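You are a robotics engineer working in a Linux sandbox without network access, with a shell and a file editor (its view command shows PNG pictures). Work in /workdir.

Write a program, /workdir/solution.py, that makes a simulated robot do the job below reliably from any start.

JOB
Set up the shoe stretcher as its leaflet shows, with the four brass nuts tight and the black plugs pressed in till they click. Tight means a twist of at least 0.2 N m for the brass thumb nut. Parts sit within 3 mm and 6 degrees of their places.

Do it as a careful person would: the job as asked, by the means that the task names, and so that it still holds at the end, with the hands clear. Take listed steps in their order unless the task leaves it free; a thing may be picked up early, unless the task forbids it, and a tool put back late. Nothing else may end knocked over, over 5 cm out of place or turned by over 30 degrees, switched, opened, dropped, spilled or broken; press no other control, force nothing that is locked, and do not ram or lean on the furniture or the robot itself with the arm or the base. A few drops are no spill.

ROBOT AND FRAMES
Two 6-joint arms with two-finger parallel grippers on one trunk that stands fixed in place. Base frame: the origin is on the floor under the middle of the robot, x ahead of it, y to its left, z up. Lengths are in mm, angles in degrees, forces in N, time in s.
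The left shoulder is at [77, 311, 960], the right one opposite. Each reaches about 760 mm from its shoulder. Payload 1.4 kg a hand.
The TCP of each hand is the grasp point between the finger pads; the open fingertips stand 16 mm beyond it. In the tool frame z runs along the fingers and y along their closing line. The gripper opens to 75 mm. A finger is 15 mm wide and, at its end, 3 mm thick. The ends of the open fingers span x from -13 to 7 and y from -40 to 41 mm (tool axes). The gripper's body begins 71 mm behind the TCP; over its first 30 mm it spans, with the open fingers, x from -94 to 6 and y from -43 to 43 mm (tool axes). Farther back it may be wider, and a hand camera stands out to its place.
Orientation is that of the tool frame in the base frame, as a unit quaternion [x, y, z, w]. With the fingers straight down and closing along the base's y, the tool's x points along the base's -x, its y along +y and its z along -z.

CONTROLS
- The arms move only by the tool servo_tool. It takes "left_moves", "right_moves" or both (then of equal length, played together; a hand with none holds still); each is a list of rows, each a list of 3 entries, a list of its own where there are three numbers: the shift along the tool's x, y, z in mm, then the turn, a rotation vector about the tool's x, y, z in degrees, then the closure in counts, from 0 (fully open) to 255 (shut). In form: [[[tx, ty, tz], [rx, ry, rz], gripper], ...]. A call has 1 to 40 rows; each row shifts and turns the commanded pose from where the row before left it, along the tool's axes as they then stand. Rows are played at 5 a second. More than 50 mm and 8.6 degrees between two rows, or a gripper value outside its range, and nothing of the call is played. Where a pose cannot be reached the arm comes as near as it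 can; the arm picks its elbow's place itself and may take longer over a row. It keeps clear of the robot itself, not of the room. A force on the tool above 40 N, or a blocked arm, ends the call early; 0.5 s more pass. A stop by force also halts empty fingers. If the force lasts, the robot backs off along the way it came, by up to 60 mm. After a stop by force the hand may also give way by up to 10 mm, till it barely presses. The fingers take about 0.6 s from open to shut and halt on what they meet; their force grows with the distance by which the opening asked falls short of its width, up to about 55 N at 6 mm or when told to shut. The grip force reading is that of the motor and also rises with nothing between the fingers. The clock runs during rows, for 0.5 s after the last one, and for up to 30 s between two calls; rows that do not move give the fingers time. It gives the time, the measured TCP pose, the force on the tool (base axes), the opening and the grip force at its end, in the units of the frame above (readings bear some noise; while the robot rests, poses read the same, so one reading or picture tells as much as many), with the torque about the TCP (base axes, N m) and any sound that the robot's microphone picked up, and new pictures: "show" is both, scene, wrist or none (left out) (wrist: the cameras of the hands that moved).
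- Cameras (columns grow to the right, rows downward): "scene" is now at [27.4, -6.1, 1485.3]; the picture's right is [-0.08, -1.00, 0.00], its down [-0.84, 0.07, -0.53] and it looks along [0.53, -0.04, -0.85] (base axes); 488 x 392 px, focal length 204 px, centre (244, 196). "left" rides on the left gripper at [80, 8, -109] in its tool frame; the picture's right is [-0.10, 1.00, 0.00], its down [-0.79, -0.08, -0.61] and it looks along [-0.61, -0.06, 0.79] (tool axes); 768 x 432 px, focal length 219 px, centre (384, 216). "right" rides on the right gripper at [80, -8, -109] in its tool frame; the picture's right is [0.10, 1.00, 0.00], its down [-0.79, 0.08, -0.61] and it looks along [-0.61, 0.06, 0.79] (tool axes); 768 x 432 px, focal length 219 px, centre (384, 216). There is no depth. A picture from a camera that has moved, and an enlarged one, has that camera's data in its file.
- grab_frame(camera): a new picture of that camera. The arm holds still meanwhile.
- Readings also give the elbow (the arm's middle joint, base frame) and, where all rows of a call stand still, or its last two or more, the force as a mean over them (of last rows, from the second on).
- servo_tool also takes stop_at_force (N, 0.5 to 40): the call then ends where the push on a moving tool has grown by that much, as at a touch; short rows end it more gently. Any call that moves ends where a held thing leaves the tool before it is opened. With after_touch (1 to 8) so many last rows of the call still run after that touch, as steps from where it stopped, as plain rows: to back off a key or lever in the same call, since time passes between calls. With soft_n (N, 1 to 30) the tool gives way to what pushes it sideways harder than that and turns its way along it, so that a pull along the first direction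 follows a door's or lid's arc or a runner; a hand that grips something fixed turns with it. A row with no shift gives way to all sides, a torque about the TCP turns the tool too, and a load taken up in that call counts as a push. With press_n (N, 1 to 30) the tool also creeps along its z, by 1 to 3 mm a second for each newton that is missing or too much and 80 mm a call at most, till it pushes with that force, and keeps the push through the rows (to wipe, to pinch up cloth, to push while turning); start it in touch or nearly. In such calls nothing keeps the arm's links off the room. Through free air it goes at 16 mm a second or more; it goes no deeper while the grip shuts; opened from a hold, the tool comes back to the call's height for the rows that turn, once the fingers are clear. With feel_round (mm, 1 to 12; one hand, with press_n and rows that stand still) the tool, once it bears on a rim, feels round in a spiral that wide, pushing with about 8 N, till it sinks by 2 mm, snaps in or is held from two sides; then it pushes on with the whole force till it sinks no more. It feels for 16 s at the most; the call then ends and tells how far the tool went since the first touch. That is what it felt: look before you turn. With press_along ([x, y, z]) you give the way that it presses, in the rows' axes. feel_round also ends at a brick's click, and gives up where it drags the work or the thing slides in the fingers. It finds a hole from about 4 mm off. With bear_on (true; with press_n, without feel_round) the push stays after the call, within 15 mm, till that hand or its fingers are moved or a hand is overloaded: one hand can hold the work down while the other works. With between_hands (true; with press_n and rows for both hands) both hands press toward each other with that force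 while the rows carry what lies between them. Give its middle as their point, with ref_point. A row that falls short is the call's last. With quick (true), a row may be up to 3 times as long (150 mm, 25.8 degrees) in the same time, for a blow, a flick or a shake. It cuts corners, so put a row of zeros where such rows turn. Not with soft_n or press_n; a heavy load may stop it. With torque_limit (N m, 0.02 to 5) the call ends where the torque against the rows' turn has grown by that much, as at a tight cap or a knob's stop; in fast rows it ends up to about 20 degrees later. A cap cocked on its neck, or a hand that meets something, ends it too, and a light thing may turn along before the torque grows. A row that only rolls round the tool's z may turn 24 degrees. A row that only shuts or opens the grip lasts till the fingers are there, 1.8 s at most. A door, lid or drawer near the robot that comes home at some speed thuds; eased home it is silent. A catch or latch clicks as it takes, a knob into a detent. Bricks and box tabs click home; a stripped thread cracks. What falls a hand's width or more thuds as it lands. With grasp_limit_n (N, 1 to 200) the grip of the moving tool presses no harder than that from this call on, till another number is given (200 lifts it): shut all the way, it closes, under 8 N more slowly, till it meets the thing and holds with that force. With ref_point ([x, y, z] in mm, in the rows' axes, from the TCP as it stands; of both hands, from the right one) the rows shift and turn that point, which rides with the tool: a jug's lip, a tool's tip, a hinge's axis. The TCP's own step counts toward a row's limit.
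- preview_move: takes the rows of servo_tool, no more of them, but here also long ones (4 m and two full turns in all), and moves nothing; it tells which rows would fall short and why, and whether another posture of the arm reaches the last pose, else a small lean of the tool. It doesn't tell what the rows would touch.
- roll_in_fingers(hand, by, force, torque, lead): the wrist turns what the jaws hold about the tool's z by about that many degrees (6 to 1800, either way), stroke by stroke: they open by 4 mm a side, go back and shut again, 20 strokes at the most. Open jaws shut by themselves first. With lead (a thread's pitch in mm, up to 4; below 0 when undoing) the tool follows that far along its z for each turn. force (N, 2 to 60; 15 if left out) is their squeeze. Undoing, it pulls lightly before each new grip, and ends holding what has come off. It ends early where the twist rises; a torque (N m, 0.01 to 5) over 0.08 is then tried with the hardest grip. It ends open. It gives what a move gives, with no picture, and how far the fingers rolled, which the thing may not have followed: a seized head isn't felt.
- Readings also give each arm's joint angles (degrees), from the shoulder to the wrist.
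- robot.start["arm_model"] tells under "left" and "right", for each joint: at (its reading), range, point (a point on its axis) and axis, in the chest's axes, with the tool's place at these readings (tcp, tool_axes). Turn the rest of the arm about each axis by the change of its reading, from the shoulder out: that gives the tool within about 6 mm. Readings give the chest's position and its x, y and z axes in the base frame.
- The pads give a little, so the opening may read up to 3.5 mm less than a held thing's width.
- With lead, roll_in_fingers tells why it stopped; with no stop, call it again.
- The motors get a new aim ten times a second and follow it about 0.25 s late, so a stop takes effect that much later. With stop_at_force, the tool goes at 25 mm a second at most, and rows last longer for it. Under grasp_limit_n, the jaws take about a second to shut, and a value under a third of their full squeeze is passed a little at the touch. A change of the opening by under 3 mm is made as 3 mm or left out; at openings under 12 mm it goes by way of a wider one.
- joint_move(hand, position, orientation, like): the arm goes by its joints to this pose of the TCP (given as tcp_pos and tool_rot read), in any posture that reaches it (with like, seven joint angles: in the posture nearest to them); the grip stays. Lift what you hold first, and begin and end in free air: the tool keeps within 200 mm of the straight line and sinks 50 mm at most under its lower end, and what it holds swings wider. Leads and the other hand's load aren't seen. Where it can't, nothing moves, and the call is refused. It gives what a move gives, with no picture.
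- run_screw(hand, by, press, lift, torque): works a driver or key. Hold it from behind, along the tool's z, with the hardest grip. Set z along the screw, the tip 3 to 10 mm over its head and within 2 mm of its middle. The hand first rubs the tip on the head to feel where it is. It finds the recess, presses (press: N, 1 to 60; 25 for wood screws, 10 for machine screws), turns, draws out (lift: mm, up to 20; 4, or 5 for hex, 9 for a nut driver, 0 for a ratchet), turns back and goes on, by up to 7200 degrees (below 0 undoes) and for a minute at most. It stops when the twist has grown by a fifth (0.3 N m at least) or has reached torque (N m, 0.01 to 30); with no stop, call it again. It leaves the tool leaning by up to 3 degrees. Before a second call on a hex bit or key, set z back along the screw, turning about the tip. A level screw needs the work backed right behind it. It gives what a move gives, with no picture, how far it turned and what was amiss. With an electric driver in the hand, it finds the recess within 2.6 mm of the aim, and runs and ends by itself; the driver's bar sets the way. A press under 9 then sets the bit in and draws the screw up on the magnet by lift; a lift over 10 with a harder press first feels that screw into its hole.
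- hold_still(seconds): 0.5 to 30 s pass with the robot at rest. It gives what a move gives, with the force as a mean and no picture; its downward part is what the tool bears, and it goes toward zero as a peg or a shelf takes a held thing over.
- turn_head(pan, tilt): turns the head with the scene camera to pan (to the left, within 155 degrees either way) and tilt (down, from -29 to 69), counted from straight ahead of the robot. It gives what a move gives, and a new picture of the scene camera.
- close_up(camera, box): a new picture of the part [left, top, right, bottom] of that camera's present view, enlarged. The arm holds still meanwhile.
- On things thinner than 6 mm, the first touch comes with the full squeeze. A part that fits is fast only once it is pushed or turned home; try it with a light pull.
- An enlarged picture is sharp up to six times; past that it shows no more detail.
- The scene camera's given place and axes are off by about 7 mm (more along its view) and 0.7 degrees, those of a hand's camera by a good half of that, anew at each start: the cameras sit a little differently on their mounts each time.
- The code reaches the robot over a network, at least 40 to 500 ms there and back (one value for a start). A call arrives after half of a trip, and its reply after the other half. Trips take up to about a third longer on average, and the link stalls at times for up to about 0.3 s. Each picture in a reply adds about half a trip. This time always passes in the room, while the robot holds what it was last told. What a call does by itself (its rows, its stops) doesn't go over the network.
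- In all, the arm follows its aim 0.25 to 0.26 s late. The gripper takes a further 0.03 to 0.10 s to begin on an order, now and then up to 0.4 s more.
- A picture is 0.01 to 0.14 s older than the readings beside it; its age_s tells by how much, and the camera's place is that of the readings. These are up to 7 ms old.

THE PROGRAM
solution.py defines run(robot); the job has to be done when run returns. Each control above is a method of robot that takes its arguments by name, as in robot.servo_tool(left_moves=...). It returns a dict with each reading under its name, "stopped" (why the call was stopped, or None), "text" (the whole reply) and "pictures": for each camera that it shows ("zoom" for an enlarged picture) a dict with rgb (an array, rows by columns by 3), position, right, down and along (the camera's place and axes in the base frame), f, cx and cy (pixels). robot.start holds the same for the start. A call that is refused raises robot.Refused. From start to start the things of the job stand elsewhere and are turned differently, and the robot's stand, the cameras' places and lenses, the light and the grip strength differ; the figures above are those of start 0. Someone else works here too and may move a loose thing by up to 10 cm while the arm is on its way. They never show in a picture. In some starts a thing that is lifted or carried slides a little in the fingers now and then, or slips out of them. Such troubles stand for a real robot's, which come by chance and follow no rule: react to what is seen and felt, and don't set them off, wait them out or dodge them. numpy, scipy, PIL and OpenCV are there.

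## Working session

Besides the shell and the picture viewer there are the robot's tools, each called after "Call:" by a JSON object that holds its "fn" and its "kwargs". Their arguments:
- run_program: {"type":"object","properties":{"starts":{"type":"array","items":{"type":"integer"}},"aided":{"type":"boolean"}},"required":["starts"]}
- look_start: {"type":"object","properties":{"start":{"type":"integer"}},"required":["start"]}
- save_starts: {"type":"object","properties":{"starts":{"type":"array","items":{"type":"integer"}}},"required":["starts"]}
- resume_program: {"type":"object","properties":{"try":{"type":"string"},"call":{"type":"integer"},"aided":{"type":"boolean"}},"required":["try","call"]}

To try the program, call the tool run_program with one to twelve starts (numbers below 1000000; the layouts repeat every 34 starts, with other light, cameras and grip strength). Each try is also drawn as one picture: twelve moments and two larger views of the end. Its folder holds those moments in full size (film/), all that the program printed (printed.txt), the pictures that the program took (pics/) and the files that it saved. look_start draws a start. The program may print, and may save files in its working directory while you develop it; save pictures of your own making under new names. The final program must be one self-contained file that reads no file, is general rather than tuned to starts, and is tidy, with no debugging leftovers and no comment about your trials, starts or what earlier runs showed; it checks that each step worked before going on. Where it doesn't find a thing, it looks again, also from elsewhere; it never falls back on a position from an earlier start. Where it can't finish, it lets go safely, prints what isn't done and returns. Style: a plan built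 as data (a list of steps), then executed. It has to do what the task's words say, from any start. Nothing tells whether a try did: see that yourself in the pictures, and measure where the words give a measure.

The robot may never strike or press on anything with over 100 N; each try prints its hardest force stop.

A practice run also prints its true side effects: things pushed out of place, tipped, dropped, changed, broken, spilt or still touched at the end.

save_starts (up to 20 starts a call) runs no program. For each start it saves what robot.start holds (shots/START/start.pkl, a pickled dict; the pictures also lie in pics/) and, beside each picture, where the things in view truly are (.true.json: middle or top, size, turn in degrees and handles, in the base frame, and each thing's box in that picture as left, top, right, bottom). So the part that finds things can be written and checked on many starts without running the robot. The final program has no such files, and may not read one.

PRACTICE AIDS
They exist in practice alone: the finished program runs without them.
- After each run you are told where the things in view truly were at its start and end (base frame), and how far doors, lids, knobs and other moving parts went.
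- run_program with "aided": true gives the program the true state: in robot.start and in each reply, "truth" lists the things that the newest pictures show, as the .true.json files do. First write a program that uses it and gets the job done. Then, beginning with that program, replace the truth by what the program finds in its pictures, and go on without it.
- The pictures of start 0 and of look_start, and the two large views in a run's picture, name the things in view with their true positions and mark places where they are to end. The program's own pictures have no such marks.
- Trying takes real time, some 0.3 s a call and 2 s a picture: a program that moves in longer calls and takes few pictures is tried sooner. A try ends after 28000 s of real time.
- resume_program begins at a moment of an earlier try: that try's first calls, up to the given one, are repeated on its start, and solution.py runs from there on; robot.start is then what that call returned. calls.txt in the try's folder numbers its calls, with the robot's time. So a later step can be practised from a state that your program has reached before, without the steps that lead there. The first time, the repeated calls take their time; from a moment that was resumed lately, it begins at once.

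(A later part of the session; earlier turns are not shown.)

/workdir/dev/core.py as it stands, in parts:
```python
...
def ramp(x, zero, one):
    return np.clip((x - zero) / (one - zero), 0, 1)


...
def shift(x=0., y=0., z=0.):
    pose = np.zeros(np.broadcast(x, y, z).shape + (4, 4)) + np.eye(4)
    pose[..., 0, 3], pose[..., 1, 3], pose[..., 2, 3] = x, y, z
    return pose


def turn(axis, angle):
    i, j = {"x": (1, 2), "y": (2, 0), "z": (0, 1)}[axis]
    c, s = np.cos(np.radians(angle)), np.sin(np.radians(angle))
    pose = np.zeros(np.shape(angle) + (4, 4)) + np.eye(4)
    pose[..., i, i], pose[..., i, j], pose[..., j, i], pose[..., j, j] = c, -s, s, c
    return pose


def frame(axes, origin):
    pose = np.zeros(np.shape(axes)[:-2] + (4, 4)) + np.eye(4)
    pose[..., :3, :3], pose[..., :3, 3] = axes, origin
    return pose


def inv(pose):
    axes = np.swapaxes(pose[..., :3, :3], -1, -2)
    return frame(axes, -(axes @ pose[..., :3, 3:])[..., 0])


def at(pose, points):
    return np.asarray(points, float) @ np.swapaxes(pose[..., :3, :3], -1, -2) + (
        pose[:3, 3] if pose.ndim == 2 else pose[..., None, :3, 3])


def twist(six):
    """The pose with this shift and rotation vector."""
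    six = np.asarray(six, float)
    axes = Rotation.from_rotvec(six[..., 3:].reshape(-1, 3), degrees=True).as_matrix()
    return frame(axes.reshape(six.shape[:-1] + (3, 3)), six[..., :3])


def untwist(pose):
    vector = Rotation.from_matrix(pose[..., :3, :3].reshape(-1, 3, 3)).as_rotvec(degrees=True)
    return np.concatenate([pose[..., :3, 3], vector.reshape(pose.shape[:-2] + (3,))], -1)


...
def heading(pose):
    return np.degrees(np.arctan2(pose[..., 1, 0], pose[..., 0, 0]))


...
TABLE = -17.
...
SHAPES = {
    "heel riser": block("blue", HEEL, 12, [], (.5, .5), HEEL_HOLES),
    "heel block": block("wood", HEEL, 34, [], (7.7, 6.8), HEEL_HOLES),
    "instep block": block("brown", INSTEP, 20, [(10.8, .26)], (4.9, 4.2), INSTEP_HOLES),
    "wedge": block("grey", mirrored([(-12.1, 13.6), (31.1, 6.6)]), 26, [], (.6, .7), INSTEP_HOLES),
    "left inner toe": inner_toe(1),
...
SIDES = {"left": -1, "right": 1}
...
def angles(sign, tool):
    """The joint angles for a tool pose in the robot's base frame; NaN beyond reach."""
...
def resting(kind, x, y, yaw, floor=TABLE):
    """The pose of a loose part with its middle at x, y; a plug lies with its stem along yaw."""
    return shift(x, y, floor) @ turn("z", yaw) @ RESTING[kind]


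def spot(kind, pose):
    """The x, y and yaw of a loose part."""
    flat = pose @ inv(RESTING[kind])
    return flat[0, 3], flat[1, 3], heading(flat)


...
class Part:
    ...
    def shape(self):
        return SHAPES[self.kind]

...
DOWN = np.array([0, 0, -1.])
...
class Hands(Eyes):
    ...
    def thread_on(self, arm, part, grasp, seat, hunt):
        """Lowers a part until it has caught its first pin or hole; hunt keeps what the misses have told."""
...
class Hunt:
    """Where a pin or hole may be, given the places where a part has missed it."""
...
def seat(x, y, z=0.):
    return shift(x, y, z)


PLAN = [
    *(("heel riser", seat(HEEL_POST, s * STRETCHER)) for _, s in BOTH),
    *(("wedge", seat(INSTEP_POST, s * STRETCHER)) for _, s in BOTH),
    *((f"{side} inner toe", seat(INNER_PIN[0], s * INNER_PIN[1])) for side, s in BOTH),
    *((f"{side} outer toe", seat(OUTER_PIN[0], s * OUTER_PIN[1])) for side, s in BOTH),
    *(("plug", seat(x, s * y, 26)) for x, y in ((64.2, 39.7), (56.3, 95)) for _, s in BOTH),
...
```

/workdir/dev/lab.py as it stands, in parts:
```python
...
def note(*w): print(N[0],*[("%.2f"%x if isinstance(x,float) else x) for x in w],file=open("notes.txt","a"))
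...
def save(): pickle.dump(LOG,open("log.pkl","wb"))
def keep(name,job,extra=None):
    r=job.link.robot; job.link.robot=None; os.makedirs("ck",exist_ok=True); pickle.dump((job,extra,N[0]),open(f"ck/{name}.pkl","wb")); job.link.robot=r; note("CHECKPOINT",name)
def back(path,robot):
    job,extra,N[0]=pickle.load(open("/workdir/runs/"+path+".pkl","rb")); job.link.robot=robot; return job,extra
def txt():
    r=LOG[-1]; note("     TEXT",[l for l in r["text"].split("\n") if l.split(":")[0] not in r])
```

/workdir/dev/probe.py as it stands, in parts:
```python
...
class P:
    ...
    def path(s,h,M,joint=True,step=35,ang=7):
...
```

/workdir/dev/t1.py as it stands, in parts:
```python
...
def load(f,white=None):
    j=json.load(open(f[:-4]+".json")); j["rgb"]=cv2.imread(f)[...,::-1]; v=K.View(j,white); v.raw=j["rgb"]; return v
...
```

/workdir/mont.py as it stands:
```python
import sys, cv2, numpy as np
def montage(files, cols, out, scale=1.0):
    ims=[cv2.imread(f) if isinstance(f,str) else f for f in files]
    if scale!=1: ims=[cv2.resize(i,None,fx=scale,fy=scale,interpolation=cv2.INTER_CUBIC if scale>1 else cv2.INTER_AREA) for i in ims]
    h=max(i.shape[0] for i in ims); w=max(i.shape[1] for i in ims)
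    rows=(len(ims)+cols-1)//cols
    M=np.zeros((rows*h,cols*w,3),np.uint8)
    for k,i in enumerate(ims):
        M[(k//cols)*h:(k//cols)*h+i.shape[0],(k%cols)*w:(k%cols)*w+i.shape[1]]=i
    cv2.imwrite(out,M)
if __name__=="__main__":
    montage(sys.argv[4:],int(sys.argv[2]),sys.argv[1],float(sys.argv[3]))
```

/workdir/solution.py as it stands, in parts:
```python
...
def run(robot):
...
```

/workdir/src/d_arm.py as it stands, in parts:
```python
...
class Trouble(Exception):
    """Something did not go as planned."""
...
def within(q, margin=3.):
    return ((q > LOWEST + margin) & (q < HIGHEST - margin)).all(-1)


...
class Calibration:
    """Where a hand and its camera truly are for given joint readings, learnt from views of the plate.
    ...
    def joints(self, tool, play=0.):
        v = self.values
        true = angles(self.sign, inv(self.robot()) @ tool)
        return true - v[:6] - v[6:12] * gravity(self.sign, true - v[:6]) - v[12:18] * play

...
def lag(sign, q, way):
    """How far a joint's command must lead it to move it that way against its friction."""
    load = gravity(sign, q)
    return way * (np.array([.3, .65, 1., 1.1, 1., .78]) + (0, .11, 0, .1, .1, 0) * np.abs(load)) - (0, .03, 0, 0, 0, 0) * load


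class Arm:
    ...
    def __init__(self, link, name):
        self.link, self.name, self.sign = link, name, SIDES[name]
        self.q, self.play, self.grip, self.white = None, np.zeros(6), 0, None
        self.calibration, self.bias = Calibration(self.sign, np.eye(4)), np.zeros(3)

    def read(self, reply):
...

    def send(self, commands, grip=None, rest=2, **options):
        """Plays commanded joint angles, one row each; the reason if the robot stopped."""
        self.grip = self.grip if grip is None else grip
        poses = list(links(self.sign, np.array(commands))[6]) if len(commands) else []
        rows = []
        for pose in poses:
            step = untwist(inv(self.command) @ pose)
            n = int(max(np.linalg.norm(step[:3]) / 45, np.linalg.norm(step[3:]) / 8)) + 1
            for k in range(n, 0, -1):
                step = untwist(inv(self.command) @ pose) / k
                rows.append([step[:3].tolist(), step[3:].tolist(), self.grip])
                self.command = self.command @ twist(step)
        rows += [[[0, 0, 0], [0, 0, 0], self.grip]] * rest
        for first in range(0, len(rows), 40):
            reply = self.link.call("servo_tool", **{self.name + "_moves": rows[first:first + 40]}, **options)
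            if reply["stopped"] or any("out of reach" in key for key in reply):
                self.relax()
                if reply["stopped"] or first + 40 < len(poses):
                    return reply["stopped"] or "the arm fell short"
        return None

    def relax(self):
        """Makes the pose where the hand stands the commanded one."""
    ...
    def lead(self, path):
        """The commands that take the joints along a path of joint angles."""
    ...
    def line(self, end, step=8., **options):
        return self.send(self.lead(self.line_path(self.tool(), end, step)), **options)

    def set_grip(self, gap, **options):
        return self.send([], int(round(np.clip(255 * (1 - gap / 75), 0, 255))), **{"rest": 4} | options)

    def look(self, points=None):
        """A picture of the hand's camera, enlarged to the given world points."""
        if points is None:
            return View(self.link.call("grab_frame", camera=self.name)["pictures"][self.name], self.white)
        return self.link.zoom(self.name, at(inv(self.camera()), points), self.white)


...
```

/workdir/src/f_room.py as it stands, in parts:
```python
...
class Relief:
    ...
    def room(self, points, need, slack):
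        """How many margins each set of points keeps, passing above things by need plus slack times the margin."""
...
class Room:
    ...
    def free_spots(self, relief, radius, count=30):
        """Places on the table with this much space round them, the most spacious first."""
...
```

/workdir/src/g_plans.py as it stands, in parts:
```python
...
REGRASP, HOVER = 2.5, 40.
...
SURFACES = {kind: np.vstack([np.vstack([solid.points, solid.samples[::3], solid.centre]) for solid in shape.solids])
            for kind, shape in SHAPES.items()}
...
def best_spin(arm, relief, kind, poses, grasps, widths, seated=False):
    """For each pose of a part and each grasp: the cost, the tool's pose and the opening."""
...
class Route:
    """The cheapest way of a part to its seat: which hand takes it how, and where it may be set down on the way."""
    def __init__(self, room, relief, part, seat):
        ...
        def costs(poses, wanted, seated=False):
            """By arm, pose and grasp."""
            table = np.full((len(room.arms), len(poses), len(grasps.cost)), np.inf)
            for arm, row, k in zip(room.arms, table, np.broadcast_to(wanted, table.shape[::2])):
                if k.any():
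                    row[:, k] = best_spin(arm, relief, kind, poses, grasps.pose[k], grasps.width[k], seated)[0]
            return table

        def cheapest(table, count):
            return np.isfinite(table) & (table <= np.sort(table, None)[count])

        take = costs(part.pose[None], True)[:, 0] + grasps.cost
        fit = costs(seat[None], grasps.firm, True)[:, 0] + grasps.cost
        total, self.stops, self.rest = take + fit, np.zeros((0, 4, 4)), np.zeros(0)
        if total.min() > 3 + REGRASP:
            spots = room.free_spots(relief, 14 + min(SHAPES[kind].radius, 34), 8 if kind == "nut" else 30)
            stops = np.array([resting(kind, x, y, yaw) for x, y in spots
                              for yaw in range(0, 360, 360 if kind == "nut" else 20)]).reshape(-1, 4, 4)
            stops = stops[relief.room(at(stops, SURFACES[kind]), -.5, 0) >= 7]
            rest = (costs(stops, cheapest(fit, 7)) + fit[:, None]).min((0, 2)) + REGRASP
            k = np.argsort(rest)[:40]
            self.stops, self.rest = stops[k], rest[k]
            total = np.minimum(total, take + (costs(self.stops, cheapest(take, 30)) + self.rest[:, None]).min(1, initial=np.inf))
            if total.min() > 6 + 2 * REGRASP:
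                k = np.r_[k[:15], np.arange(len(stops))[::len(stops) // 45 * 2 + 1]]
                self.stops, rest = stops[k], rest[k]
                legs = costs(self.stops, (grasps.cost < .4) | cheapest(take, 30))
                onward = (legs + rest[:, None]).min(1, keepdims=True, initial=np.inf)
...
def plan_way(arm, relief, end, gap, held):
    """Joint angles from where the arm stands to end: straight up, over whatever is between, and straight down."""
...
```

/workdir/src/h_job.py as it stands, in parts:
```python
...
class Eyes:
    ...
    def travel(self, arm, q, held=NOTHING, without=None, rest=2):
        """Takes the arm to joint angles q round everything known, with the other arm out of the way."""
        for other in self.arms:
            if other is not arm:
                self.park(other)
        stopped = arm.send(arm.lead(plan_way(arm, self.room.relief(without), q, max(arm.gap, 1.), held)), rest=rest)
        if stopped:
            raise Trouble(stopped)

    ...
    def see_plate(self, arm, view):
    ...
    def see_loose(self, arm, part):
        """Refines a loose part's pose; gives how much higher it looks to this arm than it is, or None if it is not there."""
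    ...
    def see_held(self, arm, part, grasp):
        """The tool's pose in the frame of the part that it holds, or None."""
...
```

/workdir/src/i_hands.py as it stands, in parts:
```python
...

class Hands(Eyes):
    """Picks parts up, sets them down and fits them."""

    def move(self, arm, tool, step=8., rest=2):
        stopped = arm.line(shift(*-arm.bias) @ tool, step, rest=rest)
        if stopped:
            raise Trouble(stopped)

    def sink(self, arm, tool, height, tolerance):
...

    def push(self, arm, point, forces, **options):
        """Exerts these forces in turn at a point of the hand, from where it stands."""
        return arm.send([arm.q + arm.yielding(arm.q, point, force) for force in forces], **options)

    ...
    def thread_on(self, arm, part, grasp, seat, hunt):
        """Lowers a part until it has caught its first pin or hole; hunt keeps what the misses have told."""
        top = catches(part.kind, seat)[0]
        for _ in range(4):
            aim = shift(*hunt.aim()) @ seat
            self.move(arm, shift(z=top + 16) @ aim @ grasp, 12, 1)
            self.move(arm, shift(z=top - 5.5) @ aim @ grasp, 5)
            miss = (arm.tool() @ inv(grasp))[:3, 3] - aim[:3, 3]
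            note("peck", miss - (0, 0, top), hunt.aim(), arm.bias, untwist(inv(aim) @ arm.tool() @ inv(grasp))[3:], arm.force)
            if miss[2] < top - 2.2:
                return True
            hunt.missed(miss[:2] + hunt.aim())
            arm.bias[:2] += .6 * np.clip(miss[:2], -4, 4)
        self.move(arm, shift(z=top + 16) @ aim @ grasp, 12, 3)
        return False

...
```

```bash
cd /workdir; cat runs/033_start16/notes.txt; ls runs/033_start16/ov; python3 mont.py v/m.png 2 1 runs/033_start16/ov/*.jpg
```

```text
269 [ 9.   5.4 15.2  6.4]
269 route plug left 5.37 0.53 1.20 False False
273 loose plug 1.00 0.00 [ 1.   1.5  0.7 -0.   0.  -0.8]
273 route plug left 5.37 0.53 1.20 False False
277 sink [-4.4  0.6 -1.4] [0. 0. 0.]
279 sink [-2.4  0.3 -0.5] [-2.4  0.3 -0.9]
281 sink [ 0.8 -0.1  0.3] [-3.8  0.5 -1.1]
282 pick [-0.1  0.3 -0.2  0.6  0.   0.1]
283 gripped 16.40 18.00
285 held plug 1.00 0.00 [ 0.1  0.2  0.6 -0.1 -0.3 -0.3]
285 set down 0.23 4.60 (np.float64(-12.0), np.float64(276.0), np.float64(59.99999999999999))
287 laid [ 2.   0.1  0.8 -0.7  0.6  0.1] [-2.1 -1.1  4.5]
289 route plug left 2.10 0.53 1.20 True True
292 loose plug 1.00 0.00 [-2.  -4.2  0.7  0.   0.  -0.1]
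292 route plug left 2.10 0.53 1.20 True True
296 sink [-1.2  2.  -1.4] [-3.4  0.5 -0.9]
298 sink [0.8 0.5 0.5] [-4.1  1.7 -1.8]
299 pick [ 1.5  5.3 -0.1  0.2 -0.1 -0.1]
300 gripped 17.10 18.00
302 held plug 0.63 0.00 [-0.5  0.6  0.5 -1.4 -0.9  2.2]
302 held plug 1.00 0.00 [-0.7 -0.5  0.7 -1.3 -0.8 12.4]
302 seat inf 0.00 121.93
0273.jpg
0285.jpg
0292.jpg
0302.jpg
```

View /workdir/v/m.png

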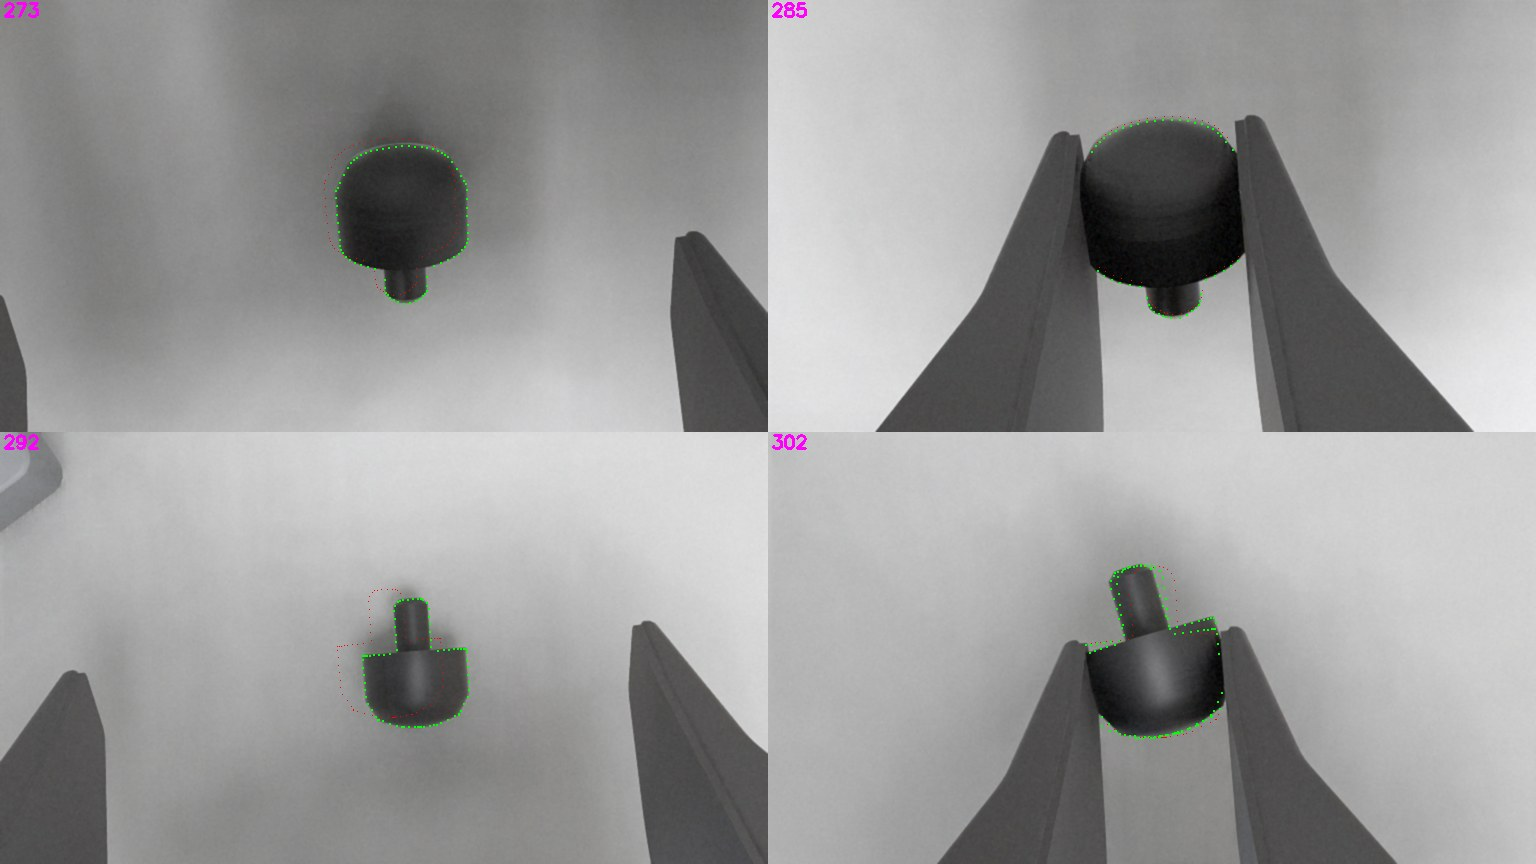

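```bash
cd /workdir; cat > dev/t8.py <<'E'
import sys,pickle; sys.path.insert(0,'dev')
from core import *
import glob
np.set_printoptions(precision=2,suppress=True,linewidth=200)
def rows(run,skip=()):
    L=pickle.load(open(f'runs/{run}/log.pkl','rb')); out=[]
    for a,b in zip(L,L[1:]):
        for h,s in SIDES.items():
            if b['call']=='servo_tool' and h+'_moves' in b['kw'] and not (h=='left' and run.startswith('032') and b['n']>176):
                qc=angles(s,b['cmd'][h]); out.append((b['n'],h,qc-b['q'][h],b['q'][h]-a['q'][h],b['q'][h],len(b['kw'][h+'_moves']),qc-angles(s,a['cmd'][h]),np.linalg.norm(b[h+'_force'])))
    return out
if __name__=="__main__":
  for r in rows('033_start16')[-14:]: print(r[0],r[1],'lag',r[2],'moved',r[3],r[5])
  for r in rows('033_start16')[3:12]: print(r[0],r[1],'lag',r[2],'moved',r[3],r[5])
E
python3 dev/t8.py
```

```text
287 left lag [-0.4   1.6   0.76 -1.94 -0.95  0.18] moved [-0.19  5.7   1.01 -5.77 -0.33 -0.09] 11
288 left lag [-0.51  1.69  0.76 -2.14 -0.93  0.18] moved [ 0.11 -0.09 -0.    0.2  -0.02  0.  ] 4
289 left lag [ 0.33 -1.8  -1.16  1.33  0.05  0.88] moved [ 0.29 -4.83 -2.91  7.39 -0.06  0.12] 9
290 left lag [ 0.33 -1.75 -0.81  1.03  0.03  0.78] moved [-0.   -0.04 -0.35  0.3   0.02  0.1 ] 4
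291 left lag [ 0.29  1.09  0.82 -1.34  1.16 -0.89] moved [  29.72   -8.37   30.9   -31.1    36.09 -151.6 ] 39
293 left lag [ 0.51  1.15  0.55 -1.55  1.17  1.02] moved [ 0.25  0.36 -0.81  1.09  0.01  0.09] 5
294 left lag [ 0.5   1.11  0.47 -0.98  1.18  0.81] moved [ 0.    0.05  0.08 -0.57 -0.01  0.21] 1
295 left lag [ 0.49  1.33 -0.9   1.18  1.2  -0.02] moved [ 0.01  0.2  -1.52  0.48  0.08 -0.09] 2
296 left lag [ 0.43  1.1   0.67 -1.73  1.14 -0.08] moved [ 0.1   3.67  0.85 -3.16  0.07  0.07] 6
297 left lag [ 0.58 -1.41 -0.39  1.3   1.11  0.21] moved [-0.04 -3.94 -1.72  3.48  0.03 -0.08] 3
298 left lag [ 0.46  1.45  0.23 -0.77  0.2   0.93] moved [ 0.16  3.59  1.8  -3.99 -0.12  0.11] 6
299 left lag [ 0.49  1.   -0.47 -1.42  1.12  0.78] moved [ 0.1   4.74 -1.31 -3.6   0.09  0.3 ] 6
300 left lag [ 0.45  0.95 -0.4  -1.22  1.08  0.75] moved [ 0.04  0.05 -0.07 -0.21  0.05  0.03] 6
301 left lag [ 0.09 -1.8  -0.67  0.99  0.03  0.13] moved [-0.06 -4.65 -1.52  6.09 -0.03 -0.1 ] 6
274 left lag [ 0.38 -0.1  -0.68 -1.44  1.04 -0.94] moved [ 0.53 -0.05 -0.89 -0.11  0.17 -0.31] 3
275 left lag [ 0.39 -0.1  -0.67 -1.25  0.98 -0.57] moved [-0.01 -0.01 -0.   -0.19  0.06 -0.38] 1
276 left lag [ 0.41 -1.36  0.72  0.97  0.13  0.68] moved [ 0.14 -0.19  0.51  0.41 -0.03  0.31] 2
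277 left lag [ 0.36  1.02  0.45 -1.16  1.06  0.06] moved [ 0.07  4.    1.72 -5.6   0.07 -0.03] 5
278 left lag [ 0.38 -0.81 -1.33  1.51  0.14  0.  ] moved [-0.02 -4.27 -2.35  5.44 -0.09  0.04] 3
279 left lag [ 0.37  1.24  0.23 -0.99  1.06  0.08] moved [ 0.03  4.28  1.95 -5.21  0.05 -0.04] 6
280 left lag [ 0.45 -0.96 -1.02  1.48  0.09  0.08] moved [-0.1  -3.93 -2.62  5.37 -0.01 -0.05] 3
281 left lag [ 0.32  1.04  0.7  -1.29  0.13  0.06] moved [ 0.07  4.32  1.79 -4.91 -0.03  0.03] 6
282 left lag [ 0.34  0.98  0.78 -1.38  1.04  0.08] moved [ 0.09  5.7   1.36 -6.96  0.08  0.04] 6
```

```bash
cd /workdir; cat > dev/t9.py <<'E'
import sys; sys.path.insert(0,'dev')
from t8 import *
R=[r for run in ('028_start7','029_start7','030_start7','031_start16','032_start16','033_start16') for r in (rows(run) if glob.glob(f'runs/{run}/log.pkl') else [])]
import matplotlib
E
python3 - <<'E'
import sys; sys.path.insert(0,'/workdir/dev')
import os; os.chdir('/workdir')
from t8 import *
R=[]
for run in ('031_start16','032_start16','033_start16'): R+=rows(run)
R=[r for r in R if r[5]>=3 and r[5]<14 and r[7]<3.5 and np.isfinite(r[2]).all()]
print(len(R))
for h in SIDES:
  X=[r for r in R if r[1]==h]; lagv=np.array([r[2] for r in X]); mv=np.array([r[3] for r in X]); q=np.array([r[4] for r in X])
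  for j in range(6):
    out=[]
    for lo,hi in ((.15,.6),(.6,1.5),(1.5,3),(3,99)):
      for s in (1,-1):
        k=(s*mv[:,j]>lo)&(s*mv[:,j]<=hi)
        model=lag(SIDES[h],q,s*np.ones(6))[:,j]
        e=(lagv[:,j]-model)[k]
        out.append("%+d %4.1f: n%2d %+.2f sd%.2f"%(s,lo,k.sum(),e.mean() if k.any() else 0,e.std() if k.any() else 0))
    print(h[0],j+1,' | '.join(out))
E
```

```text
60
l 1 +1  0.1: n 6 +0.05 sd0.15 | -1  0.1: n 3 +0.05 sd0.06 | +1  0.6: n 0 +0.00 sd0.00 | -1  0.6: n 0 +0.00 sd0.00 | +1  1.5: n 0 +0.00 sd0.00 | -1  1.5: n 0 +0.00 sd0.00 | +1  3.0: n 0 +0.00 sd0.00 | -1  3.0: n 2 -0.01 sd0.00
l 2 +1  0.1: n 1 -0.10 sd0.00 | -1  0.1: n 0 +0.00 sd0.00 | +1  0.6: n 1 +0.03 sd0.00 | -1  0.6: n 1 -0.55 sd0.00 | +1  1.5: n 9 -0.15 sd0.15 | -1  1.5: n 2 -0.23 sd0.16 | +1  3.0: n10 +0.01 sd0.12 | -1  3.0: n 3 +0.42 sd0.13
l 3 +1  0.1: n 0 +0.00 sd0.00 | -1  0.1: n 1 +0.19 sd0.00 | +1  0.6: n11 -0.31 sd0.27 | -1  0.6: n 4 +0.48 sd0.66 | +1  1.5: n 9 -0.39 sd0.29 | -1  1.5: n 4 +0.41 sd0.37 | +1  3.0: n 0 +0.00 sd0.00 | -1  3.0: n 0 +0.00 sd0.00
l 4 +1  0.1: n 2 -1.67 sd1.59 | -1  0.1: n 0 +0.00 sd0.00 | +1  0.6: n 1 -2.65 sd0.00 | -1  0.6: n 0 +0.00 sd0.00 | +1  1.5: n 1 +0.42 sd0.00 | -1  1.5: n 4 -0.23 sd0.21 | +1  3.0: n 5 +0.20 sd0.18 | -1  3.0: n16 -0.06 sd0.27
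l 5 +1  0.1: n 3 -0.01 sd0.04 | -1  0.1: n 4 +1.19 sd0.84 | +1  0.6: n 0 +0.00 sd0.00 | -1  0.6: n 0 +0.00 sd0.00 | +1  1.5: n 0 +0.00 sd0.00 | -1  1.5: n 0 +0.00 sd0.00 | +1  3.0: n 0 +0.00 sd0.00 | -1  3.0: n 2 -0.20 sd0.04
l 6 +1  0.1: n 1 +0.07 sd0.00 | -1  0.1: n 2 -0.06 sd0.10 | +1  0.6: n 0 +0.00 sd0.00 | -1  0.6: n 0 +0.00 sd0.00 | +1  1.5: n 0 +0.00 sd0.00 | -1  1.5: n 0 +0.00 sd0.00 | +1  3.0: n 0 +0.00 sd0.00 | -1  3.0: n 2 -0.09 sd0.02
r 1 +1  0.1: n 2 -0.16 sd0.03 | -1  0.1: n 4 +0.13 sd0.10 | +1  0.6: n 0 +0.00 sd0.00 | -1  0.6: n 1 +0.08 sd0.00 | +1  1.5: n 0 +0.00 sd0.00 | -1  1.5: n 0 +0.00 sd0.00 | +1  3.0: n 0 +0.00 sd0.00 | -1  3.0: n 2 -0.09 sd0.01
r 2 +1  0.1: n 2 -0.26 sd0.09 | -1  0.1: n 0 +0.00 sd0.00 | +1  0.6: n 3 +0.02 sd0.28 | -1  0.6: n 0 +0.00 sd0.00 | +1  1.5: n 7 -0.05 sd0.19 | -1  1.5: n 2 +0.09 sd0.09 | +1  3.0: n 3 -0.26 sd0.14 | -1  3.0: n 1 +0.22 sd0.00
r 3 +1  0.1: n 1 -0.01 sd0.00 | -1  0.1: n 1 -0.19 sd0.00 | +1  0.6: n 7 -0.17 sd0.29 | -1  0.6: n 0 +0.00 sd0.00 | +1  1.5: n 4 -0.15 sd0.33 | -1  1.5: n 1 -0.22 sd0.00 | +1  3.0: n 4 -0.40 sd0.32 | -1  3.0: n 2 -0.30 sd0.28
r 4 +1  0.1: n 0 +0.00 sd0.00 | -1  0.1: n 0 +0.00 sd0.00 | +1  0.6: n 1 -0.13 sd0.00 | -1  0.6: n 1 -0.53 sd0.00 | +1  1.5: n 0 +0.00 sd0.00 | -1  1.5: n 2 -0.04 sd0.13 | +1  3.0: n 3 -0.07 sd0.19 | -1  3.0: n13 +0.17 sd0.30
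r 5 +1  0.1: n 2 +0.00 sd0.03 | -1  0.1: n 0 +0.00 sd0.00 | +1  0.6: n 0 +0.00 sd0.00 | -1  0.6: n 0 +0.00 sd0.00 | +1  1.5: n 0 +0.00 sd0.00 | -1  1.5: n 0 +0.00 sd0.00 | +1  3.0: n 0 +0.00 sd0.00 | -1  3.0: n 2 -0.43 sd0.03
r 6 +1  0.1: n 0 +0.00 sd0.00 | -1  0.1: n 1 -0.10 sd0.00 | +1  0.6: n 0 +0.00 sd0.00 | -1  0.6: n 1 -0.03 sd0.00 | +1  1.5: n 0 +0.00 sd0.00 | -1  1.5: n 0 +0.00 sd0.00 | +1  3.0: n 0 +0.00 sd0.00 | -1  3.0: n 2 -0.21 sd0.10
```

```bash
cd /workdir; python3 - <<'E'
p='src/i_hands.py'; s=open(p).read()
a=s.index('class Hands(Eyes):'); b=s.index('    def push(self')
s=s[:a]+'''class Hold:
    """A part in a hand; grasp is the tool's pose in the part's frame."""

    def __init__(self, arm, part, grasp):
        self.arm, self.part, self.grasp, self.width = arm, part, grasp, arm.gap + 1

    def pose(self):
        return self.arm.tool() @ inv(self.grasp)


def raised(kind, seat):
    """The pose in which a part is let go."""
    return shift(z=4 * (kind == "plug")) @ seat


class Hands(Eyes):
    """Picks parts up, sets them down and fits them."""

    hold = None

    def move(self, arm, tool, step=8., rest=2):
        stopped = arm.line(shift(*-arm.bias) @ tool, step, rest=rest)
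        if stopped:
            raise Trouble(stopped)

    def sink(self, arm, tool, height, tolerance):
        """Comes straight down to a pose from this height, again until the miss (along, across the fingers, up) is small."""
        across = turn("z", heading(tool @ turn("z", 90)) - 90)[:3, :3]
        for tries in range(8):
            if tries or arm.tool()[2, 3] < tool[2, 3] + height - 6:
                self.move(arm, shift(z=height) @ tool, 12, 1)
            self.move(arm, tool, 6, 3)
            miss = arm.tool()[:3, 3] - tool[:3, 3]
            note("sink", miss @ across, arm.bias)
            arm.correct(miss)
            if (np.abs(miss @ across) < np.multiply(tolerance, 1 + tries / 10)).all():
                return
        raise Trouble("the hand did not get to its place")

    def best_tool(self, arm, part, pose, grasp, width, seated=False):
        return [x[0, 0] for x in best_spin(arm, self.room.relief(part), part.kind, pose[None], grasp[None], width, seated)]

    def approach(self, part, seat):
        """Brings a hand over the part and looks at it there; gives the route, and how high the part looks."""
        looked, higher = None, 0
        for _ in range(4):
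            route = Route(self.room, self.room.relief(part), part, raised(part.kind, seat))
            note("route", part.kind, route.arm.name, route.cost, route.take, route.fit, route.direct, route.firm)
            if not np.isfinite(route.cost):
                raise Trouble(f"no way to grip the {part.kind} was found")
            arm = route.arm
            if looked is arm:
                return route, higher
            tool = self.best_tool(arm, part, part.pose, route.grasp, route.width)[1]
            arm.set_grip(75)
            heights = np.arange(HOVER + 90 * ramp(-tool[2, 0], .3, .82), HOVER - 1, -10)
            q = arm.calibration.joints(shift(z=heights) @ tool)
            self.travel(arm, q[within(q, 1)][0], rest=3)
            looked, higher = arm, self.see_loose(arm, part)
            if higher is None:
                self.room.parts.remove(part)
                raise Trouble(f"the {part.kind} is not where it was")
        raise Trouble(f"no hand settled on the {part.kind}")

    def pick(self, part, seat):
        route, higher = self.approach(part, seat)
        arm, small = route.arm, part.kind in ("plug", "nut")
        _, tool, gap = self.best_tool(arm, part, part.pose, route.grasp, route.width)
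        tool = shift(z=higher) @ tool
        depth = at(part.pose, part.shape.points)[:, 2].max() + higher - at(tool, (0, 0, 16))[2] + 9
        self.travel(arm, arm.calibration.joints(shift(z=max(HOVER, depth + 15)) @ tool), rest=0)
        arm.set_grip(gap, rest=1)
        self.sink(arm, shift(z=depth) @ tool, 18, (3, (gap - route.width) / 4, 3))
        self.sink(arm, tool, depth, (1.8, 1.3, 1.5) if small else (4, 3, 2))
        grasp = route.grasp @ twist(untwist(inv(tool) @ arm.tool()) * (1, 0, 1, 0, 1, 0))
        if small:
            arm.set_grip(0, rest=10, grasp_limit_n=6)
            note("touched", arm.gap)
        arm.set_grip(0, rest=6, grasp_limit_n=200)
        note("gripped", arm.gap, route.width)
        if arm.gap < route.width * .6 - 2:
            self.let_go(arm, gap)
            raise Trouble(f"the {part.kind} was missed")
        self.hold = Hold(arm, part, grasp)
        self.move(arm, shift(z=25) @ arm.tool(), rest=3)
        return route

    def fetch(self, part, seat):
        """Gets a part into a hand so that it can be fitted; gives the seat as turned for that hand, and the opening there."""
        for _ in range(6):
            route = self.pick(part, seat)
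            hold = self.hold
            seen = self.see_held(hold.arm, part, hold.grasp)
            if seen is not None:
                hold.grasp = seen
                cost, tool, gap = self.best_tool(hold.arm, part, raised(part.kind, seat), seen, hold.width, True)
                note("fit cost", cost)
                if route.firm and cost < route.rest.min(initial=np.inf) + 3:
                    return shift(*seat[:3, 3]) @ turn("z", heading(tool @ inv(seen))), gap
            self.set_down(route.stops, route.rest)
        raise Trouble(f"the {part.kind} could not be held the right way")

    def carry(self, pose):
        hold = self.hold
        q = hold.arm.calibration.joints(pose @ hold.grasp)
        self.travel(hold.arm, q, at(inv(hold.grasp), SURFACES[hold.part.kind]), hold.part, rest=3)

    def let_go(self, arm, gap):
        arm.set_grip(gap)
        self.hold = None
        self.move(arm, shift(z=HOVER) @ arm.tool(), 6)

    def set_down(self, stops=(), rest=0.):
        """Lays the held part on the table, at the stop from which the rest of its way is cheapest."""
        arm, part, relief = self.hold.arm, self.hold.part, self.room.relief(self.hold.part)
        if not len(stops):
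            stops, rest = self.room.stops(relief, part.kind), 0.
        cost, tools, gaps = (x[:, 0] for x in best_spin(arm, relief, part.kind, stops, self.hold.grasp[None], self.hold.width))
        k = (cost + rest + np.linalg.norm(tools[:, :2, 3] - arm.tool()[:2, 3], axis=1) / 1000).argmin()
        note("set down", cost[k], (rest + 0 * cost)[k], np.array(spot(part.kind, stops[k])))
        if not np.isfinite(cost[k]):
            raise Trouble(f"there is no place to lay the {part.kind}")
        self.carry(shift(z=HOVER) @ tools[k] @ inv(self.hold.grasp))
        self.move(arm, shift(z=-2.5) @ tools[k], 5)
        note("laid", untwist(inv(tools[k]) @ arm.tool()), arm.force)
        part.pose, part.floor = resting(part.kind, *spot(part.kind, self.hold.pose())), TABLE
        self.let_go(arm, gaps[k])

'''+s[b:]
s=s.replace("arm.bias[:2] += .6 * np.clip(miss[:2], -4, 4)","arm.correct(miss * (1, 1, 0))")
open(p,'w').write(s)

p='src/d_arm.py'; s=open(p).read()
s=s.replace("self.calibration, self.bias = Calibration(self.sign, np.eye(4)), np.zeros(3)","self.calibration, self.bias, self.misses = Calibration(self.sign, np.eye(4)), np.zeros(3), 0")
s=s.replace('''    def send(self, commands''','''    def correct(self, miss):
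        """Learns by how much the hand misses its aims at the place where it is."""
        self.misses += 1
        self.bias = np.clip(self.bias + np.clip(miss, -4, 4) * max(1 / (self.misses + .8), .3), -7, 7)

    def send(self, commands''')
s=s.replace("np.array([.3, .65, 1., 1.1, 1., .78])","np.array([.28, .6, .8, 1.1, 1., .78])")
open(p,'w').write(s)

p='src/h_job.py'; s=open(p).read()
s=s.replace('''        stopped = arm.send(arm.lead(plan_way(''','''        if not within(q, 0):
            raise Trouble("the place is out of reach")
        if np.abs(q - arm.q).max() > 25:
            arm.bias, arm.misses = np.zeros(3), 0
        stopped = arm.send(arm.lead(plan_way(''')
open(p,'w').write(s)

p='src/f_room.py'; s=open(p).read()
s+='''
    def stops(self, relief, kind):
        """Poses in which a part could be laid down."""
        spots = self.free_spots(relief, 14 + min(SHAPES[kind].radius, 34), 8 if kind == "nut" else 30)
        stops = np.array([resting(kind, x, y, yaw) for x, y in spots
                          for yaw in range(0, 360, 360 if kind == "nut" else 20)]).reshape(-1, 4, 4)
        return stops[relief.room(at(stops, SURFACES[kind]), -.5, 0) >= 7]
'''
open(p,'w').write(s)
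p='src/g_plans.py'; s=open(p).read()
a=s.index("            spots = room.free_spots"); b=s.index("            rest = (costs(stops, cheapest(fit")
s=s[:a]+"            stops = room.stops(relief, kind)\n"+s[b:]
open(p,'w').write(s)
E
python3 build.py
cat > solution.py <<'E'
import sys; sys.path.insert(0,"/workdir/dev")
from lab import *
def run(robot):
  try:
    J,_=back("032_start16/ck/s7",robot)
    for a in J.arms: a.relax(); a.bias[:]=0; a.misses=0
    kind,S=PLAN[8]; S4=shift(z=4)@S
    ps=[p for p in J.room.parts if p.kind==kind and not p.fitted]
    t=time.time(); cs=[Route(J.room,J.room.relief(p),p,S4).cost for p in ps]; note(np.array(cs),time.time()-t); p=ps[int(np.argmin(cs))]
    S,gap=J.fetch(p,S); a=J.hold.arm; G=J.hold.grasp
    J.carry(shift(z=9+20)@S)
    p.pose=a.tool()@inv(G); J.see_plate(a,a.look()); G2=J.see_held(a,p,G)
    keep("p0",J,(G2,S,gap))
  except Exception: traceback.print_exc(file=sys.stdout)
  save()
E
```

```text
(no output)
```

Call:
{"fn": "resume_program", "kwargs": {"try": "032_start16", "call": 267}}

```text
start 16: the program ran to its end; ended at 770 s after 34 calls; force stops 0; side effects: plug outer left is still touched; picture: runs/034_start16/film.png
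truly, at the start (base frame, mm): left outer toe half middle [494.0, 294.0, 753.0], turned -90.0 degrees; left inner toe half middle [496.0, 222.0, 753.0], turned -86.0 degrees; spreader wedge middle [447.0, 383.0, 753.0], turned 84.0 degrees; instep block middle [598.0, 413.0, 750.0], turned -41.0 degrees; heel riser middle [357.0, 250.0, 746.0], turned -80.0 degrees; heel block middle [255.0, 223.0, 757.0], turned 77.0 degrees; right outer toe half middle [419.0, -256.0, 753.0], turned -100.0 degrees; right inner toe half middle [513.0, -151.0, 753.0], turned -98.0 degrees; spreader wedge middle [538.0, -294.0, 753.0], turned 67.0 degrees; instep block middle [645.0, -247.0, 750.0], turned 172.0 degrees; heel riser middle [352.0, -147.0, 746.0], turned -61.0 degrees; heel block middle [277.0, -246.0, 757.0], turned 104.0 degrees; pressure plug middle [273.0, 330.0, 749.0], turned 180.0 degrees; pressure plug middle [257.0, 104.0, 749.0], turned 61.0 degrees; brass thumb nut middle [459.0, 436.0, 747.0], turned -89.0 degrees; brass thumb nut middle [236.0, 444.0, 747.0], turned -143.0 degrees
truly, at the end (base frame, mm): left outer toe half middle [477.0, 121.0, 771.0], turned -90.0 degrees; left inner toe half middle [480.0, 73.0, 771.0], turned -90.0 degrees; spreader wedge middle [425.0, 96.0, 771.0], turned -91.0 degrees; instep block middle [598.0, 413.0, 750.0], turned -41.0 degrees; heel riser middle [326.0, 96.0, 764.0], turned -92.0 degrees; heel block middle [255.0, 223.0, 757.0], turned 77.0 degrees; right outer toe half middle [478.0, -61.0, 771.0], turned -90.0 degrees; right inner toe half middle [481.0, -13.0, 771.0], turned -90.0 degrees; spreader wedge middle [425.0, -36.0, 771.0], turned -91.0 degrees; instep block middle [645.0, -247.0, 750.0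], turned 172.0 degrees; heel riser middle [326.0, -36.0, 764.0], turned -90.0 degrees; heel block middle [277.0, -246.0, 757.0], turned 104.0 degrees; pressure plug middle [487.0, 66.0, 812.0], turned 91.0 degrees; pressure plug middle [233.0, -324.0, 749.0], turned 101.0 degrees; pressure plug middle [541.0, -380.0, 749.0], turned 46.0 degrees; brass thumb nut middle [237.0, -53.0, 747.0], turned -49.0 degrees
/workdir/dev/core.py:1467: RuntimeWarning: invalid value encountered in multiply
  note("set down", cost[k], (rest + 0 * cost)[k], np.array(spot(part.kind, stops[k])))
```

```bash
cd /workdir; cat runs/034_start16/notes.txt; python3 mont.py v/m.png 2 1 $(ls runs/034_start16/ov/*.jpg | tail -4)
```

```text
269 [ 9.   5.4 15.2  6.4] 1.07
269 route plug left 5.37 0.53 1.20 False False
273 loose plug 1.00 0.00 [ 0.9  1.8  0.8 -0.   0.  -0.7]
273 route plug left 5.37 0.53 1.20 False False
276 sink [-1.3 -3.3 -0.6] [0. 0. 0.]
277 sink [-0.  -1.3  0.4] [-1.9  0.7 -0.3]
279 sink [ 0.1 -0.8 -0.1] [-2.3  0.7 -0.2]
280 touched 17.50
281 gripped 16.40 18.00
283 held plug 1.00 0.00 [ 0.2  0.1  0.8 -0.1 -0.3 -0.2]
283 fit cost inf
283 set down 0.23 4.60 [-12. 276.  60.]
285 laid [ 1.8  0.   0.3 -0.3  0.1  0.5] [-1.8 -0.7  4.6]
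287 route plug left 2.10 0.53 1.20 True True
290 loose plug 1.00 0.00 [-2.1 -0.4  0.5 -0.  -0.   0.3]
290 route plug left 2.10 0.53 1.20 True True
293 sink [-1.3 -1.9 -0.4] [0. 0. 0.]
294 sink [-1.  -0.3  0.2] [-0.6  1.2 -0.2]
295 touched 17.10
296 gripped 16.40 18.00
298 held plug 1.00 0.00 [-0.1  0.1  0.8 -0.2  0.9  0.1]
298 fit cost 1.25
300 plate 0.39 0.11 106.65 [-0.9  0.3 -0.3 -0.1 -0.   0.1]
301 held plug 1.00 0.00 [-0.3  0.   0.5  0.   0.2 -0. ]
301 CHECKPOINT p0
```

View /workdir/v/m.png

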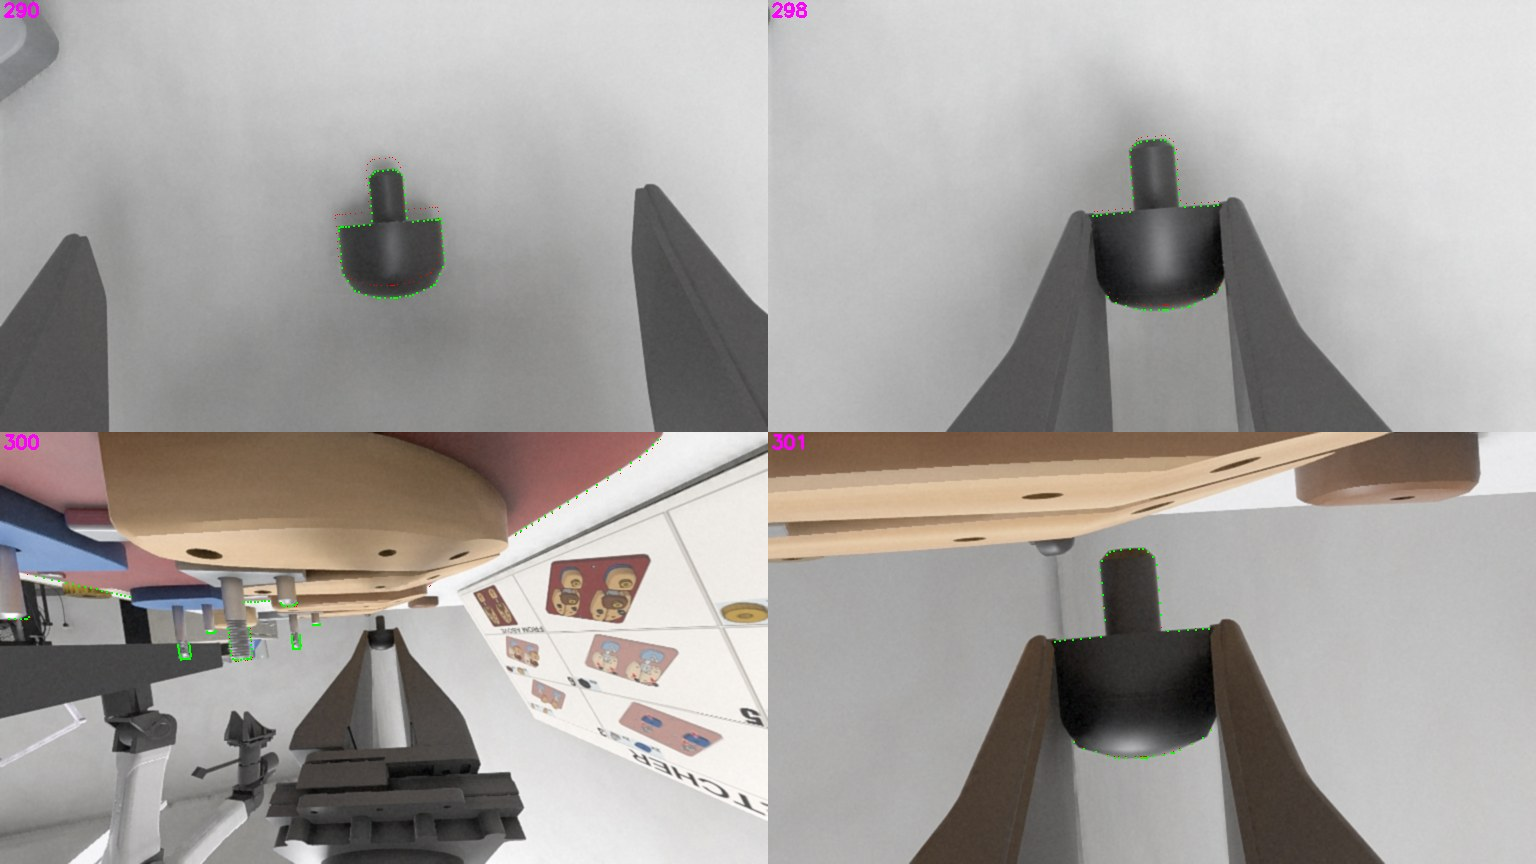

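```bash
cd /workdir; tail -2 runs/034_start16/calls.txt; cat > solution.py <<'E'
import sys; sys.path.insert(0,"/workdir/dev")
from lab import *
def run(robot):
  try:
    J,(G,S,gap)=back("034_start16/ck/p0",robot); a=J.hold.arm; p=J.hold.part; J.hold.grasp=G
    hunt=Hunt()
    for k in range(4):
        if J.thread_on(a,p,G,S,hunt): break
    J.see_held(a,p,G)
    keep("p1",J,(G,S,gap))
    P=J.hold.pose()[:3,3]
    for F in (3,6,9,12,16):
        J.push(a,P,[F*DOWN*.8,F*DOWN],rest=4); note("push",F,untwist(inv(S)@J.hold.pose()),a.force)
    txt()
    J.push(a,P,[F*DOWN*.5,0*DOWN],rest=3)
    J.see_held(a,p,G)
  except Exception: traceback.print_exc(file=sys.stdout)
  save()
E
```

```text
300 769.2 s grab_frame
301 769.9 s close_up
```

Call:
{"fn": "resume_program", "kwargs": {"try": "034_start16", "call": 301}}

```text
start 16: the program ran to its end; ended at 801 s after 16 calls; force stops 0; side effects: plug outer left is still touched; toe inner left is still touched; picture: runs/035_start16/film.png
truly, at the start (base frame, mm): left outer toe half middle [494.0, 294.0, 753.0], turned -90.0 degrees; left inner toe half middle [496.0, 222.0, 753.0], turned -86.0 degrees; spreader wedge middle [447.0, 383.0, 753.0], turned 84.0 degrees; instep block middle [598.0, 413.0, 750.0], turned -41.0 degrees; heel riser middle [357.0, 250.0, 746.0], turned -80.0 degrees; heel block middle [255.0, 223.0, 757.0], turned 77.0 degrees; right outer toe half middle [419.0, -256.0, 753.0], turned -100.0 degrees; right inner toe half middle [513.0, -151.0, 753.0], turned -98.0 degrees; spreader wedge middle [538.0, -294.0, 753.0], turned 67.0 degrees; instep block middle [645.0, -247.0, 750.0], turned 172.0 degrees; heel riser middle [352.0, -147.0, 746.0], turned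 -61.0 degrees; heel block middle [277.0, -246.0, 757.0], turned 104.0 degrees; pressure plug middle [273.0, 330.0, 749.0], turned 180.0 degrees; pressure plug middle [257.0, 104.0, 749.0], turned 61.0 degrees; brass thumb nut middle [459.0, 436.0, 747.0], turned -89.0 degrees; brass thumb nut middle [236.0, 444.0, 747.0], turned -143.0 degrees
truly, at the end (base frame, mm): left outer toe half middle [477.0, 121.0, 771.0], turned -90.0 degrees; left inner toe half middle [480.0, 73.0, 771.0], turned -90.0 degrees; spreader wedge middle [425.0, 96.0, 771.0], turned -91.0 degrees; instep block middle [598.0, 413.0, 750.0], turned -41.0 degrees; heel riser middle [326.0, 96.0, 764.0], turned -92.0 degrees; heel block middle [255.0, 223.0, 757.0], turned 77.0 degrees; right outer toe half middle [478.0, -61.0, 771.0], turned -90.0 degrees; right inner toe half middle [481.0, -13.0, 771.0], turned -90.0 degrees; spreader wedge middle [425.0, -36.0, 771.0], turned -91.0 degrees; instep block middle [645.0, -247.0, 750.0], turned 172.0 degrees; heel riser middle [326.0, -36.0, 764.0], turned -90.0 degrees; heel block middle [277.0, -246.0, 757.0], turned 104.0 degrees; pressure plug middle [487.0, 71.0, 787.0], turned 92.0 degrees; brass thumb nut middle [459.0, 436.0, 747.0], turned -89.0 degrees; brass thumb nut middle [236.0, 444.0, 747.0], turned -143.0 degrees; pressure plug middle [233.0, -324.0, 749.0], turned 101.0 degrees
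```

```bash
cd /workdir; cat runs/035_start16/notes.txt; python3 mont.py v/m.png 2 1 $(ls runs/035_start16/ov/*.jpg | tail -4)
```

```text
303 peck [ 1.2 -3.  -0.1] [0. 0.] [0. 0. 0.] [-0.6  0.4 -0.4] [-1.4  0.2  4.9]
305 peck [ 2.5 -0.3  0. ] [0. 0.] [ 0.7 -1.7  0. ] [-0.9  0.6 -0.2] [-0.2 -0.2  4.8]
307 peck [-1.1  0.8 -1.1] [0. 0.] [ 1.6 -1.8  0. ] [-0.   0.1 -0.1] [-2.   0.6  5.7]
309 peck [-1.5  1.8 -5.4] [0. 0.] [ 1.2 -1.5  0. ] [ 0.1 -0.1 -0. ] [0.3 0.4 3.1]
310 held plug 0.65 0.00 [-0.   0.   0.  -0.   0.3  0. ]
310 held plug 0.70 0.00 [ 0.  -0.  -0.1  0.1  0.5 -0.2]
310 CHECKPOINT p1
311 push 3 [ 2.3  1.1  3.4  0.1 -0.1 -0. ] [-0.1 -0.5  1.4]
312 push 6 [ 3.9  1.2  1.6  0.2 -0.6  0.3] [ 1.3 -1.3  3.1]
313 push 9 [ 4.8  0.7  0.6  0.2 -0.9  0.5] [ 1.1 -1.3  6.6]
314 push 12 [ 5.6  1.6 -0.6  0.4 -1.1  0.5] [-0.6 -1.1  9.9]
315 push 16 [ 6.4  2.2 -1.6  0.6 -1.4  0.6] [-0.3 -0.4 14.2]
315      TEXT []
317 held plug 0.58 0.00 [-0.1 -0.   0.1 -0.   0.3  0. ]
317 held plug 0.58 0.00 [-0.2 -0.   0.2 -0.   0.3  0. ]
```

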